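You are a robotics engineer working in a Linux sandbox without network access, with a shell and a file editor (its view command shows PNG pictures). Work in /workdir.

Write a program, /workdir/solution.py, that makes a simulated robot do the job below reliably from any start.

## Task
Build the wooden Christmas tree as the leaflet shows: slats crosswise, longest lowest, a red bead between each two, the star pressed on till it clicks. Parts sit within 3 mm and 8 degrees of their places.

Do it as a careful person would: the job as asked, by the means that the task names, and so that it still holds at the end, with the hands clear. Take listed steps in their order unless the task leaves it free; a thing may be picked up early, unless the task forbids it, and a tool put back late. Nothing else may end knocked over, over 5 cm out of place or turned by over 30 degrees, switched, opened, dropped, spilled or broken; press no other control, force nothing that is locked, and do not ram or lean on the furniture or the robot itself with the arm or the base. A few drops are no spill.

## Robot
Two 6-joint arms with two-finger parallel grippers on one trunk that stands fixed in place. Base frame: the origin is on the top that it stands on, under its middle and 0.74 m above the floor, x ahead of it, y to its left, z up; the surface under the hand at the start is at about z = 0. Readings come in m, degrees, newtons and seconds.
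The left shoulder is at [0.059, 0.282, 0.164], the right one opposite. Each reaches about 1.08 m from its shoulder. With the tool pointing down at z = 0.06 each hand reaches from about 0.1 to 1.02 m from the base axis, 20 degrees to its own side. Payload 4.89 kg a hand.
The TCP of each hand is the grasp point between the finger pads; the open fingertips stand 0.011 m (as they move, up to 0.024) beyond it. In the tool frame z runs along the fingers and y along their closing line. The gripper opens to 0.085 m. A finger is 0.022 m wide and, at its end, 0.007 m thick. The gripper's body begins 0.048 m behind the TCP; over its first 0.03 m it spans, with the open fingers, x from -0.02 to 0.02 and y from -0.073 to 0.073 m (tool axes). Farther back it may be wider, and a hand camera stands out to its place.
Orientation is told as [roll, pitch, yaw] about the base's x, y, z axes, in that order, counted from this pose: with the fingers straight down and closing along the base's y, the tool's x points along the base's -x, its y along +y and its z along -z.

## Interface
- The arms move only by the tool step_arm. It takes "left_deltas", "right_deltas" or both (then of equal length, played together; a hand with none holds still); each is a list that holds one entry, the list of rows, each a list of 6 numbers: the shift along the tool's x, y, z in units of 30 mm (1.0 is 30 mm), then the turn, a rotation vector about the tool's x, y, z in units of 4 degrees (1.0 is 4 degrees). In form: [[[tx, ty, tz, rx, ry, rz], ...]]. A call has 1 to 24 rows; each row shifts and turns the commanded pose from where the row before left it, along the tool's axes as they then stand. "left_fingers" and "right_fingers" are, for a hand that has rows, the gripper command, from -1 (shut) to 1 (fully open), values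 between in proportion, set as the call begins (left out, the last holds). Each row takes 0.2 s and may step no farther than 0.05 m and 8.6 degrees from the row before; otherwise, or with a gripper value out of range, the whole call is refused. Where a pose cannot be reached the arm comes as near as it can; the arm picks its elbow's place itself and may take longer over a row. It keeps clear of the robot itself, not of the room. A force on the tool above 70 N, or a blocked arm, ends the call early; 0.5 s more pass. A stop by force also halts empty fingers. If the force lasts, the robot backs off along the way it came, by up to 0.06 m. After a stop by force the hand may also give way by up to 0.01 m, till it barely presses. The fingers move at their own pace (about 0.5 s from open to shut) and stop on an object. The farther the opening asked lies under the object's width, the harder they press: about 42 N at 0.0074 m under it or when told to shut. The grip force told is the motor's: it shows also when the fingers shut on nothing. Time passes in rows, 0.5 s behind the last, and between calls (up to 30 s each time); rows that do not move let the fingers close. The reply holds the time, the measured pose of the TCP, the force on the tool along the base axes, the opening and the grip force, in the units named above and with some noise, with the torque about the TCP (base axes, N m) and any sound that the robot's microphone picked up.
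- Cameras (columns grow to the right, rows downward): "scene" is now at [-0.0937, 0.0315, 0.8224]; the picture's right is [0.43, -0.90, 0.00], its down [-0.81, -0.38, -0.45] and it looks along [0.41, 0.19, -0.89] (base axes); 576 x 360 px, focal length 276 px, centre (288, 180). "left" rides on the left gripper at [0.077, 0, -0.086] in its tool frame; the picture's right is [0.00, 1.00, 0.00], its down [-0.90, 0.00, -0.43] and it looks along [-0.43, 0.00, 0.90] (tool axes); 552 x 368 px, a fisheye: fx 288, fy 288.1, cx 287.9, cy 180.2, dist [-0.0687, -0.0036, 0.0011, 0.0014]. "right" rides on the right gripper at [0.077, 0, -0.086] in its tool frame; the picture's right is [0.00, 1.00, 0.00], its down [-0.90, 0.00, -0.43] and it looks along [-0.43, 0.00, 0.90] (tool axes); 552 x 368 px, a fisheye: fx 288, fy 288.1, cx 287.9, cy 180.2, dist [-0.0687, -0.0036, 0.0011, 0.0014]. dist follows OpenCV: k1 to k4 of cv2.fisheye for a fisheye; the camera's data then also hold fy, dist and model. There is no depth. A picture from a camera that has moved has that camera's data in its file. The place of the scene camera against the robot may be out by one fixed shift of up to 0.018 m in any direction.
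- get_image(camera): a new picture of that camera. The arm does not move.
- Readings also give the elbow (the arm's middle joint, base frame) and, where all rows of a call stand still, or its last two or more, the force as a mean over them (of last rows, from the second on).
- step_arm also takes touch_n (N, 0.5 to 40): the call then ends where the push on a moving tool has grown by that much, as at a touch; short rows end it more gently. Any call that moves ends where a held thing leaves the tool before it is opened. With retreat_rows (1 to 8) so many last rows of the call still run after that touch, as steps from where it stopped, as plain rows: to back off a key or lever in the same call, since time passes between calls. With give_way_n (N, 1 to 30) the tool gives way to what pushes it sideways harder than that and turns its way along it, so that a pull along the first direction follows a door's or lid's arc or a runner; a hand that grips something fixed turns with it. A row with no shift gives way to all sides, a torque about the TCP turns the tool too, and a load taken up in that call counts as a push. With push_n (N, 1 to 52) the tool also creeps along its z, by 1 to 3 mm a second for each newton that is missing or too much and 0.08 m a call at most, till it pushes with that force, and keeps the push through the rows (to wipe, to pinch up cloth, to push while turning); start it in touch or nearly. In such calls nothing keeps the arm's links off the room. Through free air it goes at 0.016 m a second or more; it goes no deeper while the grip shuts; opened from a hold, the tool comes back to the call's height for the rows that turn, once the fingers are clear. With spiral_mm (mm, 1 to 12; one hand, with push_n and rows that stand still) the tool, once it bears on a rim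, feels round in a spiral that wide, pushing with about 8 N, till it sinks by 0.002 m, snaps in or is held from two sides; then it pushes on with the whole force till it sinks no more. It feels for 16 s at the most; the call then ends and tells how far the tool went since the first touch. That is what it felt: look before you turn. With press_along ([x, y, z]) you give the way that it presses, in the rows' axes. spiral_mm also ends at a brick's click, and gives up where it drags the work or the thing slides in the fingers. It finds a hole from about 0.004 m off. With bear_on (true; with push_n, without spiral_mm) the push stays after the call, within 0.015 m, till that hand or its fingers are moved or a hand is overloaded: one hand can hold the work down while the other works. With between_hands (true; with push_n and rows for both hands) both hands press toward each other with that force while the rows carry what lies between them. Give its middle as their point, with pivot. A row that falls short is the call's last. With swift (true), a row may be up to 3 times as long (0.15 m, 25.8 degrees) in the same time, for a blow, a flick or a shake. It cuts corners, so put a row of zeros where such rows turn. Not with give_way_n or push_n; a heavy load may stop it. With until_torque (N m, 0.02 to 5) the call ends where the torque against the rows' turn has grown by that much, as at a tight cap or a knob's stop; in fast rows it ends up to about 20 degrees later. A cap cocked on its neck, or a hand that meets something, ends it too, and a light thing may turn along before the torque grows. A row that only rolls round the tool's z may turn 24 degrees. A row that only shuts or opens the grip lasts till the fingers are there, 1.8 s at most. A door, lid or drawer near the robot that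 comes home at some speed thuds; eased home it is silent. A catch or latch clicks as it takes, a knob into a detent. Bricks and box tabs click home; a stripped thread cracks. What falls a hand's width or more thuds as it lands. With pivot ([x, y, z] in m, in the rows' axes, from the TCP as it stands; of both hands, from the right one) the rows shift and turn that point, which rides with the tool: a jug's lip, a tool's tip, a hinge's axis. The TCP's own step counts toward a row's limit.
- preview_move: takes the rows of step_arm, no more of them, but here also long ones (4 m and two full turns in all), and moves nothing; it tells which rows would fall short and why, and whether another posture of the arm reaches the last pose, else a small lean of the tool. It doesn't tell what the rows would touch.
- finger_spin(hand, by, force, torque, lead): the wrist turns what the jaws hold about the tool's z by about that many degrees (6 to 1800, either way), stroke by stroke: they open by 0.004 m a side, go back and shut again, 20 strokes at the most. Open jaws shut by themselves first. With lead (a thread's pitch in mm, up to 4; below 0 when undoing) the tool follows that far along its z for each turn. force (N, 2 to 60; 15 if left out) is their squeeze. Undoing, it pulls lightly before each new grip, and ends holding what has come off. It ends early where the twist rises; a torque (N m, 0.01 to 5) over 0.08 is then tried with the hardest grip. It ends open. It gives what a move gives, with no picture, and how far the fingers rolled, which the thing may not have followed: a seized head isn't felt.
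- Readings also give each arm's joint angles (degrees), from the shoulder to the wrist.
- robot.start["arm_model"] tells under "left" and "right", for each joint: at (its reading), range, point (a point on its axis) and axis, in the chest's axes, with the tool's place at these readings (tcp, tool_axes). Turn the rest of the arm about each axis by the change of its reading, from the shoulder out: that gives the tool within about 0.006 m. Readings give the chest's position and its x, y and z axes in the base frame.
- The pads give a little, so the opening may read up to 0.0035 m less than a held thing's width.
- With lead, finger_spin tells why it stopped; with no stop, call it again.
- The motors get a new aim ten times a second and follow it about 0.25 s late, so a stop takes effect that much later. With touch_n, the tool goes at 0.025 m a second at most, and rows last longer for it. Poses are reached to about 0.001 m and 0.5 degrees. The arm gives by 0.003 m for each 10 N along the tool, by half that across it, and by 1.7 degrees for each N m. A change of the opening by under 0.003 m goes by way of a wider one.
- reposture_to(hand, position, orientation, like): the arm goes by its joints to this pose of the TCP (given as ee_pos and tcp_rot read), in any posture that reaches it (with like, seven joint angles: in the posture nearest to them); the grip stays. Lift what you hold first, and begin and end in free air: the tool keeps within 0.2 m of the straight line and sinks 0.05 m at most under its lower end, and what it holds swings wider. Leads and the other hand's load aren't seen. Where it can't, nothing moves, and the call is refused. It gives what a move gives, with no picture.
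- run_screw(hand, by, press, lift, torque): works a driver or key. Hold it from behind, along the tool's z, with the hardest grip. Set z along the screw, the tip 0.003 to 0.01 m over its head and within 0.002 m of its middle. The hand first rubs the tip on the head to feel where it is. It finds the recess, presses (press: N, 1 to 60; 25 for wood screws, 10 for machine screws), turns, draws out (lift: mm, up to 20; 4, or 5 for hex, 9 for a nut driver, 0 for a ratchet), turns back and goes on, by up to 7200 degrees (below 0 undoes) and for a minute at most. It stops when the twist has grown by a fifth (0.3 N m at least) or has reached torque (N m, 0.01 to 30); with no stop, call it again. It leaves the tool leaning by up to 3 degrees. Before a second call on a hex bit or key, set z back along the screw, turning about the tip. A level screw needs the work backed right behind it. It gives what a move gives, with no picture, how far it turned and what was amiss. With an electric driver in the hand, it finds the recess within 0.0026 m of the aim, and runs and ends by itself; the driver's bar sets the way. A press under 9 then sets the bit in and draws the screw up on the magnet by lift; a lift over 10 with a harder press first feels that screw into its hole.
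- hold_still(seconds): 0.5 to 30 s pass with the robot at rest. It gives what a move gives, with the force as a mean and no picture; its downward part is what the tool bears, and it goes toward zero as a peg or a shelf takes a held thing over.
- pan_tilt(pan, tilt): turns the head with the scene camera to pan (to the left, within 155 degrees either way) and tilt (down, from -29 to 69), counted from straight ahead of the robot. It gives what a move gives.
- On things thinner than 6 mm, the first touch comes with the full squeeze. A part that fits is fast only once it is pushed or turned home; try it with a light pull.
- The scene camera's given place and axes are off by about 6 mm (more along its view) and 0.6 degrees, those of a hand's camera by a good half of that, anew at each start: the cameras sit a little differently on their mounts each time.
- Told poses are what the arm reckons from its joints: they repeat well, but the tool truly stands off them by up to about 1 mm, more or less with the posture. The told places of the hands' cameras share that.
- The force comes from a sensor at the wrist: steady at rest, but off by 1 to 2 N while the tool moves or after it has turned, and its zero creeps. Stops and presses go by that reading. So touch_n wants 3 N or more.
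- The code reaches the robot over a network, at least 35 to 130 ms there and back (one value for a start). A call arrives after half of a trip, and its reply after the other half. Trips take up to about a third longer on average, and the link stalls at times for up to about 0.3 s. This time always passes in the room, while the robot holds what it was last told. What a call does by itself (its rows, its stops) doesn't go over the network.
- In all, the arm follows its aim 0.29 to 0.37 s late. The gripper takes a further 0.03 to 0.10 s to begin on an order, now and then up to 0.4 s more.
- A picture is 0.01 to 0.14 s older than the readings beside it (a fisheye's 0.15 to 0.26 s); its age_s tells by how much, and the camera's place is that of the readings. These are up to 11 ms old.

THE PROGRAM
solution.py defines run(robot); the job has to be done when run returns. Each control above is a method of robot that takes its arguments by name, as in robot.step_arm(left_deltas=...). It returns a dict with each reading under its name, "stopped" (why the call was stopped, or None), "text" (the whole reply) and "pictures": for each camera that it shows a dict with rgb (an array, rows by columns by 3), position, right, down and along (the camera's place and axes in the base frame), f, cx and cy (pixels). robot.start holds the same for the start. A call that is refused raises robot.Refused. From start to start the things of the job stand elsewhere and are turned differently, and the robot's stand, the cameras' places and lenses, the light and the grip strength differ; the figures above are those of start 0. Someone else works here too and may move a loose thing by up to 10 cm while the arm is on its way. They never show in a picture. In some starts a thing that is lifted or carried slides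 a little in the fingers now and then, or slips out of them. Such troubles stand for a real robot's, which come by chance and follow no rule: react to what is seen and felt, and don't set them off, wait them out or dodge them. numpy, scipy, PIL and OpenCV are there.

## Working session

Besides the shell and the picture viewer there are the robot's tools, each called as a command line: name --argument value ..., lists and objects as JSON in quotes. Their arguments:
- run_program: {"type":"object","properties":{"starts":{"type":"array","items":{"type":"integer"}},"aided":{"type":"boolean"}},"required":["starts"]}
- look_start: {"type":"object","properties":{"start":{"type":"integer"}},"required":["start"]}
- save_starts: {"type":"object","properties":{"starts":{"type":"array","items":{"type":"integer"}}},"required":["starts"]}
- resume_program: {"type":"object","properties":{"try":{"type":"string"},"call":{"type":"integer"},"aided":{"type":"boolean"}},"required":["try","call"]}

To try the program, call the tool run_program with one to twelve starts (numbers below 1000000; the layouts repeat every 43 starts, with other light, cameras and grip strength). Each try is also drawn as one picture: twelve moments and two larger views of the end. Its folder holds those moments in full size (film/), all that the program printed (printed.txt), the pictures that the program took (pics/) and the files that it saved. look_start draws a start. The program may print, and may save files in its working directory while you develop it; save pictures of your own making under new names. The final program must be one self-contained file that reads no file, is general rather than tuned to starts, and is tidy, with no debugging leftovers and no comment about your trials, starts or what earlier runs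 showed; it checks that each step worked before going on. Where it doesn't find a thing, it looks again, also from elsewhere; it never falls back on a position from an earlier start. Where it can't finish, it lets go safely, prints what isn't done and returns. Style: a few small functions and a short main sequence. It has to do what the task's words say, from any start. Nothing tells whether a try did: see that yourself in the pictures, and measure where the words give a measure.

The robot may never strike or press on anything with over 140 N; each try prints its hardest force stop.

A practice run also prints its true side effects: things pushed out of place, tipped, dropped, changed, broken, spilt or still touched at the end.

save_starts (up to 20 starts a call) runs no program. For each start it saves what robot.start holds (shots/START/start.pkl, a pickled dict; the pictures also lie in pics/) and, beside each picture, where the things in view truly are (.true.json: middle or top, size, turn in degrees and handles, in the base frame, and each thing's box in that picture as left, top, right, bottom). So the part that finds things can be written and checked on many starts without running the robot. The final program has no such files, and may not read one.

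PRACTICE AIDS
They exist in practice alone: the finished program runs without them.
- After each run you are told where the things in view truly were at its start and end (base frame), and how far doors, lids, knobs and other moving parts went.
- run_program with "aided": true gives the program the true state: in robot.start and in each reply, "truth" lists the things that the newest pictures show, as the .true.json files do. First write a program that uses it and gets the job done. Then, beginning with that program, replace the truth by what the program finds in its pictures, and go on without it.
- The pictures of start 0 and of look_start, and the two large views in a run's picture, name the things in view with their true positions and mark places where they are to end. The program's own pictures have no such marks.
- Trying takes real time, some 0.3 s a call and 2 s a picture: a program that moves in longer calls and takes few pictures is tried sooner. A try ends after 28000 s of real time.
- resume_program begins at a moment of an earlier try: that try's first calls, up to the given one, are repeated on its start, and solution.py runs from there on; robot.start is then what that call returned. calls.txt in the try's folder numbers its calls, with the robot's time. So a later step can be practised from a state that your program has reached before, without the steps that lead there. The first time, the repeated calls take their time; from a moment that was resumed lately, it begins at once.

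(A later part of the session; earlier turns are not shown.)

```bash
cd /workdir && ls -la . src dev runs && wc -l src/*.py dev/*.py && cat src/a_geometry.py src/b_shapes.py
```

```text
.:
total 76
drwxr-xr-x  8 agent agent  4096 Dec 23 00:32 .
drwxr-xr-x 22 root  root   4096 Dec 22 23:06 ..
drwxr-xr-x  2 agent agent  4096 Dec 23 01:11 dev
drwxr-xr-x  2 agent agent  4096 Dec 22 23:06 pics
drwxr-xr-x  7 agent agent  4096 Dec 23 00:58 runs
drwxr-xr-x 22 agent agent  4096 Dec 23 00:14 shots
-rw-r--r--  1 agent agent 43667 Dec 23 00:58 solution.py
drwxr-xr-x  2 agent agent  4096 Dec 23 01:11 src
drwxr-xr-x  3 agent agent  4096 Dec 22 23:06 start0

dev:
total 11304
drwxr-xr-x 2 agent agent    4096 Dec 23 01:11 .
drwxr-xr-x 8 agent agent    4096 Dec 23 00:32 ..
-rw-r--r-- 1 agent agent 3042288 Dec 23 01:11 a.png
-rw-r--r-- 1 agent agent    5762 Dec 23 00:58 aided1.py
-rw-r--r-- 1 agent agent 1628053 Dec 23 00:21 b.png
-rw-r--r-- 1 agent agent 1248720 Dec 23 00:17 c.png
-rw-r--r-- 1 agent agent    2189 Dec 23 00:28 cam.py
-rw-r--r-- 1 agent agent    1046 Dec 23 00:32 dbg.py
-rw-r--r-- 1 agent agent    2475 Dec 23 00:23 kin.py
-rw-r--r-- 1 agent agent    1789 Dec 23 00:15 lib0.py
-rw-r--r-- 1 agent agent    1831 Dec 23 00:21 m1.py
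-rw-r--r-- 1 agent agent     906 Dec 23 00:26 m2.py
-rw-r--r-- 1 agent agent    1866 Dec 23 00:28 m3.py
-rw-r--r-- 1 agent agent     908 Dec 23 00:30 m4.py
-rw-r--r-- 1 agent agent     932 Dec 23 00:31 m5.py
-rw-r--r-- 1 agent agent   20122 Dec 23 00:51 plan.txt
-rwxr-xr-x 1 agent agent     386 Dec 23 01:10 short.sh
-rw-r--r-- 1 agent agent     478 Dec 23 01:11 show.py
-rw-r--r-- 1 agent agent    1044 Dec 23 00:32 t1.py
-rw-r--r-- 1 agent agent    1692 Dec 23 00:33 t2.py
-rw-r--r-- 1 agent agent     971 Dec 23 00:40 t3.py
-rw-r--r-- 1 agent agent    2074 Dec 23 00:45 t4.py
-rw-r--r-- 1 agent agent     740 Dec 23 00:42 t5.py
-rw-r--r-- 1 agent agent    1262 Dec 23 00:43 t6.py
-rw-r--r-- 1 agent agent    1090 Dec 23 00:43 t7.py
-rw-r--r-- 1 agent agent     794 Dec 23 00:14 tab.py
-rw-r--r-- 1 agent agent     738 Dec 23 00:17 tile.py
-rw-r--r-- 1 agent agent 2757583 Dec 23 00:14 tile0.png
-rw-r--r-- 1 agent agent 2762831 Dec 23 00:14 tile1.png
-rw-r--r-- 1 agent agent    1026 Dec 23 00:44 why.py
-rw-r--r-- 1 agent agent     895 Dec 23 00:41 world.py

runs:
total 28
drwxr-xr-x 7 agent agent 4096 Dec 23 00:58 .
drwxr-xr-x 8 agent agent 4096 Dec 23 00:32 ..
drwxr-xr-x 3 agent agent 4096 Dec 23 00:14 002_start1
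drwxr-xr-x 4 agent agent 4096 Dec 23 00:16 003_start1
drwxr-xr-x 4 agent agent 4096 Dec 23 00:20 004_start1
drwxr-xr-x 4 agent agent 4096 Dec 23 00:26 005_start1
drwxr-xr-x 4 agent agent 4096 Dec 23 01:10 006_start1

src:
total 56
drwxr-xr-x 2 agent agent  4096 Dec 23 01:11 .
drwxr-xr-x 8 agent agent  4096 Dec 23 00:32 ..
-rw-r--r-- 1 agent agent  2257 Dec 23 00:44 a_geometry.py
-rw-r--r-- 1 agent agent  5634 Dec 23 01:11 b_shapes.py
-rw-r--r-- 1 agent agent  7621 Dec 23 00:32 c_vision.py
-rw-r--r-- 1 agent agent  8969 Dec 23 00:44 d_reach.py
-rw-r--r-- 1 agent agent 10069 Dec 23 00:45 e_plan.py
-rw-r--r-- 1 agent agent  2458 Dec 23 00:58 f_arm.py
   87 src/a_geometry.py
  117 src/b_shapes.py
  148 src/c_vision.py
  171 src/d_reach.py
  211 src/e_plan.py
   59 src/f_arm.py
   81 dev/aided1.py
   33 dev/cam.py
   14 dev/dbg.py
   36 dev/kin.py
   35 dev/lib0.py
   27 dev/m1.py
   17 dev/m2.py
   30 dev/m3.py
   16 dev/m4.py
   14 dev/m5.py
    8 dev/show.py
   18 dev/t1.py
   28 dev/t2.py
   12 dev/t3.py
   34 dev/t4.py
   11 dev/t5.py
   19 dev/t6.py
   14 dev/t7.py
   14 dev/tab.py
   12 dev/tile.py
   14 dev/why.py
   17 dev/world.py
 1297 total
"""Builds the wooden slat tree: slats and beads threaded on the post, the star clicked on.

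Poses are 4x4 matrices in the base frame; lengths are in metres and angles in degrees.
"""
import collections
import copy
import functools
import itertools

import cv2
import numpy as np
from scipy.spatial import ConvexHull
from scipy.spatial.transform import Rotation

UP = np.array([0.0, 0.0, 1.0])


class Trouble(Exception):
    """A step did not work out."""


# ---------------------------------------------------------------- poses

def frame(at=(0, 0, 0), yaw=0.0, pitch=0.0, roll=0.0):
    pose = np.eye(4)
    pose[:3, :3] = Rotation.from_euler("xyz", [roll, pitch, yaw], degrees=True).as_matrix()
    pose[:3, 3] = at
    return pose


DOWN = frame(pitch=180)


def tool_pose(at, heading=0.0, tilt=0.0):
    """The camera is behind the fingers, which lean forward by tilt from straight down."""
    return frame(at, heading, -tilt) @ DOWN


def twist(step):
    """The pose for a shift and a rotation vector (degrees)."""
    pose = np.eye(4)
    pose[:3, :3] = Rotation.from_rotvec(step[3:], degrees=True).as_matrix()
    pose[:3, 3] = step[:3]
    return pose


def between(first, second):
    """The shift and rotation vector from one pose to another, in the axes of the first."""
    change = inverse(first) @ second
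    return np.r_[change[:3, 3], Rotation.from_matrix(change[:3, :3]).as_rotvec(degrees=True)]


def inverse(pose):
    return np.linalg.inv(pose)


def apply(pose, points):
    return np.asarray(points) @ pose[:3, :3].T + pose[:3, 3]


def shifted(pose, by):
    return frame(by) @ pose


def raised(pose, by):
    return shifted(pose, by * UP)


def apart(first, second):
    return np.linalg.norm(first[:3, 3] - second[:3, 3])


def yaw_of(pose):
    return np.degrees(np.arctan2(pose[1, 0], pose[0, 0]))


def line(first, second, step=0.015, turn=5.0):
    """Poses on the straight way from first (left out) to second."""
    change = between(first, second)
    count = int(max(np.linalg.norm(change[:3]) / step, np.linalg.norm(change[3:]) / turn)) + 1
    return [first @ twist(change * (k + 1) / count) for k in range(count)]


def unit(vectors):
    return vectors / (np.linalg.norm(vectors, axis=-1, keepdims=True) + 1e-12)


# ---------------------------------------------------------------- shapes of the things

class Solid:
    """A convex piece of one colour."""

    def __init__(self, colour, corners):
        self.colour = colour
        self.corners = np.array(corners, float)
        hull = ConvexHull(self.corners)
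        self.planes = np.unique(hull.equations.round(7), axis=0)
        self.edges = {tuple(sorted(set(hull.simplices[i]) & set(hull.simplices[j])))
                      for i, near in enumerate(hull.neighbors) for j in near
                      if hull.equations[i, :3] @ hull.equations[j, :3] < 0.9999}
        self._marks = None

    def marks(self):
        """Points along the edges, and the edges' directions there."""
        if self._marks is None:
            points, tangents = [], []
            for first, second in (self.corners[list(edge)] for edge in sorted(self.edges)):
                length = np.linalg.norm(second - first)
                count = int(np.clip(length / 0.0015, 1, 40))
                points += [first + (second - first) * (k + 0.5) / count for k in range(count)]
                tangents += [(second - first) / length] * count
            self._marks = np.array(points), np.array(tangents)
        return self._marks

    def distance_along(self, origin, rays):
        """How far each ray goes till it enters the piece; infinite where it misses."""
        slope = rays @ self.planes[:, :3].T + 1e-15
        crossing = -(self.planes[:, :3] @ origin + self.planes[:, 3]) / slope
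        enter = np.where(slope < 0, crossing, 0).max(1)
        leave = np.where(slope > 0, crossing, np.inf).min(1)
        return np.where(enter < leave, enter, np.inf)


def corners(xs, ys, zs):
    return list(itertools.product(xs, ys, zs))


def ring(radius, z, sides=32):
    angles = np.arange(sides) * 2 * np.pi / sides
    return [(radius * np.cos(a), radius * np.sin(a), z) for a in angles]


def square(half, z):
    return corners((-half, half), (-half, half), (z,))


SLAT_LENGTHS = (0.24, 0.2, 0.165, 0.13, 0.095)
SLAT_WIDTH, SLAT_HEIGHT = 0.036, 0.013
BEAD_WIDTH, BEAD_HEIGHT = 0.033, 0.021
STAR_THICKNESS, STAR_HEIGHT, STAR_RADIUS = 0.012, 0.08, 0.034
LOG_RADIUS, LOG_TOP, COLLAR_TOP, POST_TOP, PEG_TOP = 0.078, 0.04, 0.066, 0.216, 0.228
POST_HALF = 0.006
LEAFLET_WIDTH, LEAFLET_LENGTH, LEAFLET_LEAN = 0.42, 0.305, 30.0


def slat_shape(length):
    """A green body with a pointed white tip at each end; the origin is in the middle of the hole."""
    ys, zs = (-SLAT_WIDTH / 2, SLAT_WIDTH / 2), (-SLAT_HEIGHT / 2, SLAT_HEIGHT / 2)
    half = length / 2
    body = Solid("green", corners((0.024 - half, half - 0.024), ys, zs))
    return [body] + [Solid("white", corners((end * (half - 0.024), end * (half - 0.016)), ys, zs)
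                           + corners((end * half,), (0,), zs)) for end in (-1, 1)]


def bead_shape():
    return [Solid("red", ring(BEAD_WIDTH / 2, -BEAD_HEIGHT / 2) + ring(BEAD_WIDTH / 2, BEAD_HEIGHT / 2))]


def star_shape():
    """Five points in the x-z plane on a round socket; the origin is at half its height."""
    def spoke(radius, angle):
        angle = np.radians(angle)
        return corners((radius * np.sin(angle),), (-STAR_THICKNESS / 2, STAR_THICKNESS / 2),
                       (STAR_HEIGHT / 2 - STAR_RADIUS + radius * np.cos(angle),))
    points = [Solid("gold", spoke(0, 0) + spoke(0.016, a - 36) + spoke(0.016, a + 36) + spoke(STAR_RADIUS, a))
              for a in range(0, 360, 72)]
    return points + [Solid("gold", ring(0.014, -0.04) + ring(0.014, -0.027) + ring(0.006, -0.018)),
                     Solid("gold", ring(0.006, -0.018, 12) + ring(0.006, -0.006, 12))]


def stand_shape():
    """The log slice with its collar, square post and round peg; the origin is on the table."""
    return [Solid("bark", ring(LOG_RADIUS + 0.002, 0) + ring(LOG_RADIUS + 0.002, LOG_TOP - 0.0004)),
            Solid("log", ring(LOG_RADIUS, LOG_TOP - 0.0001, 96) + ring(LOG_RADIUS, LOG_TOP, 96)),
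            Solid("bark", ring(0.014, LOG_TOP, 16) + ring(0.014, COLLAR_TOP, 16)),
            Solid("post", square(POST_HALF, COLLAR_TOP) + square(POST_HALF, 0.14)),
            Solid("post", square(POST_HALF, 0.14) + square(POST_HALF, 0.185)),
            Solid("post", square(POST_HALF, 0.185) + square(POST_HALF, POST_TOP - 0.004) + square(0.0045, POST_TOP)),
            Solid("post", ring(0.003, POST_TOP, 16) + ring(0.003, PEG_TOP - 0.003, 16) + ring(0.002, PEG_TOP, 16))]


PAD_OUTLINE = [(0.011, -0.0375), (0.011, -0.005), (0.0106, -0.0031), (0.0095, -0.0015), (0.0079, -0.0004), (0.006, 0)]


def finger_reach(gap):
    """How far the fingertips stand beyond the TCP; the fingers swing on links as they shut."""
    return np.sqrt(0.0571 ** 2 - (gap / 2 - 0.005) ** 2) - 0.0324


@functools.lru_cache(None)
def hand_shape(gap):
    """The parts of the gripper that its own camera sees, in the tool frame."""
    tip, half = finger_reach(gap), gap / 2
    shape = [Solid("hand", corners((-0.021, 0.021), (-0.035, 0.035), (-0.09, -0.044)))]
    for side in (-1, 1):
        shape.append(Solid("pad", [(end * x, side * y, tip + z) for x, z in PAD_OUTLINE
                                   for end in (-1, 1) for y in (half, half + 0.0068)]))
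        shape.append(Solid("hand", corners((-0.012, 0.012), (side * (half + 0.0065), side * (half + 0.014)),
                                           (tip - 0.04, tip - 0.001))))
        links = [(half - 0.002, tip - 0.036), (half + 0.032, tip - 0.036), (0.072, -0.09), (0.005, -0.075)]
        shape.append(Solid("hand", [(x, side * y, z) for x in (-0.017, 0.017) for y, z in links]))
    return shape
```

```bash
cd /workdir && cat src/c_vision.py src/f_arm.py
```

```text
# ---------------------------------------------------------------- seeing

def ramp(value, low, high):
    return np.clip((value - low) / (high - low), 0, 1)


def likeness(colour, rgb):
    """How much pixels look like a colour, from 0 to 1. The bare table is (1, 1, 1)."""
    r, g, b = np.moveaxis(rgb + 0.02, -1, 0)
    if colour == "green":
        return ramp(g / np.maximum(r, b), 1.06, 1.26)
    if colour == "red":
        return ramp(r / g, 1.3, 1.7) * ramp(r * b / g ** 2, 1.1, 1.4)
    if colour == "gold":
        return ramp(g / b, 1.6, 2.2) * ramp(r / g, 0.9, 1.05)
    if colour == "post":
        return ramp(r / b, 1.5, 1.9) * ramp(r / g, 2.0, 1.7) * ramp(r / g, 1.1, 1.25)
    if colour == "log":
        return ramp(r / b, 1.15, 1.3) * ramp(r / g, 1.35, 1.22) * ramp(g, 0.3, 0.55)
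    return ramp(g, 0.95, 0.45)


class View:
    """One picture of a hand camera, with the camera's pose and the hand that stands in it."""

    def __init__(self, picture, camera, hand, white):
        self.lens = picture
        self.camera, self.hand = camera, hand
        self.rgb = (cv2.GaussianBlur(picture["rgb"].astype(np.float32), (0, 0), 0.6) / white).astype(np.float32)
        self.lit = cv2.erode(np.uint8(self.off_axis(np.stack(np.indices(self.rgb.shape[:2])[::-1], -1)) < 0.93),
                             np.ones((5, 5)), borderValue=0)

    def off_axis(self, pixels):
        return np.linalg.norm(self.centred(pixels), axis=-1)

    def centred(self, pixels):
        return (pixels - np.array([self.lens["cx"], self.lens["cy"]])) / (self.lens["f"], self.lens["fy"])

    def bend(self, angle):
        return 1 + sum(k * angle ** (2 * n + 2) for n, k in enumerate(self.lens["dist"]))

    def project(self, points):
        local = apply(inverse(self.camera), points)
        angle = np.arctan2(np.linalg.norm(local[..., :2], axis=-1), local[..., 2])[..., None]
        flat = unit(local[..., :2]) * angle * self.bend(np.minimum(angle, 1.5))
        return flat * (self.lens["f"], self.lens["fy"]) + (self.lens["cx"], self.lens["cy"])

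    def rays(self, pixels):
        radius = angle = self.off_axis(pixels)[..., None]
        for _ in range(5):
            angle = radius / self.bend(angle)
        return np.concatenate([unit(self.centred(pixels)) * np.sin(angle), np.cos(angle)], -1) @ self.camera[:3, :3].T

    def on_level(self, pixels, z):
        rays, origin = self.rays(pixels), self.camera[:3, 3]
        return origin + rays * ((z - origin[2]) / np.minimum(rays[..., 2], -1e-3))[..., None]

    def sample(self, image, pixels):
        pixels = np.float32(pixels)
        return cv2.remap(image, pixels[..., 0], pixels[..., 1], cv2.INTER_LINEAR)

    def shows(self, pixels):
        return self.sample(self.lit, pixels[None])[0] > 0 if len(pixels) else np.zeros(0, bool)

    def first_hit(self, rays, scene):
        """For each ray, the colour that it meets first and the number of that thing in the scene."""
        nearest, owner = np.full(len(rays), np.inf), np.full(len(rays), -1)
        colour = np.full(len(rays), "", "U5")
        for number, (shape, pose) in enumerate(scene):
            origin, local = apply(inverse(pose), self.camera[:3, 3]), rays @ pose[:3, :3]
            for solid in shape:
                distance = solid.distance_along(origin, local)
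                closer = distance < nearest
                nearest[closer], colour[closer], owner[closer] = distance[closer], solid.colour, number
        return colour, owner

    def outline(self, shape, pose, colour, around):
        """The shape's edge points that should show as a border of the colour, and their outward normals."""
        marks = [solid.marks() for solid in shape if solid.colour == colour]
        points, tangents = (np.vstack(column) for column in zip(*marks))
        keep = self.shows(self.project(apply(pose, points)))
        points, tangents = points[keep], tangents[keep]
        place = apply(pose, points)
        sight = place - self.camera[:3, 3]
        aside = 2e-5 * unit(np.cross(sight, tangents @ pose[:3, :3].T))
        scene = [(shape, pose), self.hand, *around]
        (left, left_of), (right, right_of) = (self.first_hit(unit(sight + k * aside), scene) for k in (1, -1))
        on_left = (left == colour) & (left_of == 0) & (right != colour)
        on_right = (right == colour) & (right_of == 0) & (left != colour)
        keep = (on_left | on_right) & ~np.isin(np.where(on_left, right, left), ("hand", "pad"))
        along = unit(self.project(place + 1e-4 * tangents @ pose[:3, :3].T) - self.project(place))
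        normals = along[:, ::-1] * (1, -1)
        outward = self.project(place + aside * np.where(on_left, -1, 1)[:, None]) - self.project(place)
        return points[keep], (normals * np.sign((normals * outward).sum(1))[:, None])[keep]

    def border(self, pixels, normals, colour, reach):
        """How far along each normal the colour really ends, in pixels; NaN where it is not seen to."""
        if not len(pixels):
            return np.zeros(0)
        steps = np.arange(-reach - 2.5, reach + 2.75, 0.5)
        probes = pixels[:, None] + steps[:, None] * normals[:, None]
        strip = self.sample(self.rgb, probes)
        like = likeness(colour, strip)
        slope = np.linalg.norm(strip[:, 2:] - strip[:, :-2], axis=-1)[:, 3:-3]
        drop = (like[:, :-8] - like[:, 8:]) * (self.sample(self.lit, probes)[:, 4:-4] > 0)
        before, here, after = slope[:, :-2], slope[:, 1:-1], slope[:, 2:]
        steps, drop = steps[5:-5], drop[:, 1:-1]
        score = (here >= before) * (here > after) * (drop > 0.25) * drop * np.sqrt(here) / (1 + 2 * (steps / reach) ** 2)
        best = np.arange(len(pixels)), score.argmax(1)
        between_steps = 0.25 * (after - before)[best] / np.maximum((2 * here - before - after)[best], 1e-6)
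        return np.where(score[best] > 0.04, steps[best[1]] + between_steps, np.nan)


def fit(shape, colours, pose, views, leeway, around=(), reaches=(12, 6, 3, 2)):
    """Moves a shape till its outline lies on the borders in the pictures.

    Leeway is how far it is likely to be off, along and about its own axes. Gives the pose and
    the share of the outline that was found.
    """
    leeway = np.array(leeway, float)
    free = np.flatnonzero(leeway)
    state, found = np.zeros(6), 0.0
    for reach in reaches:
        now, marks = pose @ twist(state), []
        for view, colour in itertools.product(views, colours):
            points, normals = view.outline(shape, now, colour, around)
            pixels = view.project(apply(now, points))
            marks.append((view, points, normals, (pixels * normals).sum(1) + view.border(pixels, normals, colour, reach)))

        def misses(trial):
            at = pose @ twist(trial)
            return np.concatenate([(view.project(apply(at, points)) * normals).sum(1) - seen
                                   for view, points, normals, seen in marks])

        for _ in range(4):
            miss = misses(state)
            seen = np.isfinite(miss)
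            if seen.sum() < 8:
                return now, 0.0
            slopes = np.array([misses(state + 1e-3 * np.diag(leeway)[k]) - miss for k in free]).T[seen] * 1e3
            weight = 0.2 / (1 + (miss[seen] / (0.3 * reach)) ** 2)
            step = np.linalg.solve((slopes.T * weight) @ slopes + np.eye(len(free)),
                                   (slopes.T * weight) @ miss[seen] + state[free] / leeway[free])
            state[free] -= step * leeway[free]
        found = np.mean(np.abs(np.nan_to_num(misses(state), nan=9)) < 1.2)
    return pose @ twist(state), found




# ---------------------------------------------------------------- moving an arm

ROW_UNITS = np.array([0.03] * 3 + [4.0] * 3)
WIDEST_GAP = 0.085
CAMERA_MOUNT = frame((0.0766, 0, -0.0866), pitch=-25.35) @ frame(yaw=90)


class Arm:
    """One arm with its gripper and hand camera."""

    def __init__(self, robot, side):
        self.robot, self.side = robot, side
        self.name = "left" if side > 0 else "right"
        self.mount, self.white = CAMERA_MOUNT, None
        self.note(robot.start)
        self.aim = self.pose

    def note(self, reply):
        self.pose = frame(reply[self.name + "_ee_pos"], *reply[self.name + "_tcp_rot"][::-1]) @ DOWN
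        self.gap = reply[self.name + "_finger_gap"]
        self.force = np.array(reply[self.name + "_ft_force"])
        self.told = reply["text"]

    def move(self, poses, opening=None, **options):
        """Goes through the poses; tells whether the hand came to the last one."""
        if opening is not None:
            options[self.name + "_fingers"] = 2 * opening / WIDEST_GAP - 1
        for first in range(0, len(poses), 24):
            leg = poses[first:first + 24]
            rows = [(between(*pair) / ROW_UNITS).tolist() for pair in zip([self.aim] + leg, leg)]
            reply = self.robot.step_arm(**{self.name + "_deltas": [rows]}, **options)
            self.note(reply)
            self.aim = leg[-1]
            miss = between(self.aim, self.pose)
            if reply["stopped"] or np.linalg.norm(miss[:3]) > 0.004 or np.linalg.norm(miss[3:]) > 1.5:
                self.aim = self.pose
                return False
        return True

    def slide(self, goal, step=0.015, **options):
        """Goes straight to a pose, in rows of this length."""
        return self.move(line(self.aim, goal, step), **options)

    def set_fingers(self, opening):
        self.move([self.aim] * 3, opening)

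    def settle(self, goal):
        """Takes out what the hand still stands off a pose."""
        for _ in range(2):
            if apart(self.pose, goal) > 0.0005:
                self.move([shifted(self.aim, (goal - self.pose)[:3, 3])] * 2)

    def look(self):
        picture = self.robot.get_image(camera=self.name)["pictures"][self.name]
        if self.white is None:
            self.white = np.median(picture["rgb"][60:300, 200:380].reshape(-1, 3), axis=0)
        return View(picture, self.pose @ self.mount, (hand_shape(round(self.gap, 4)), self.pose), self.white)
```

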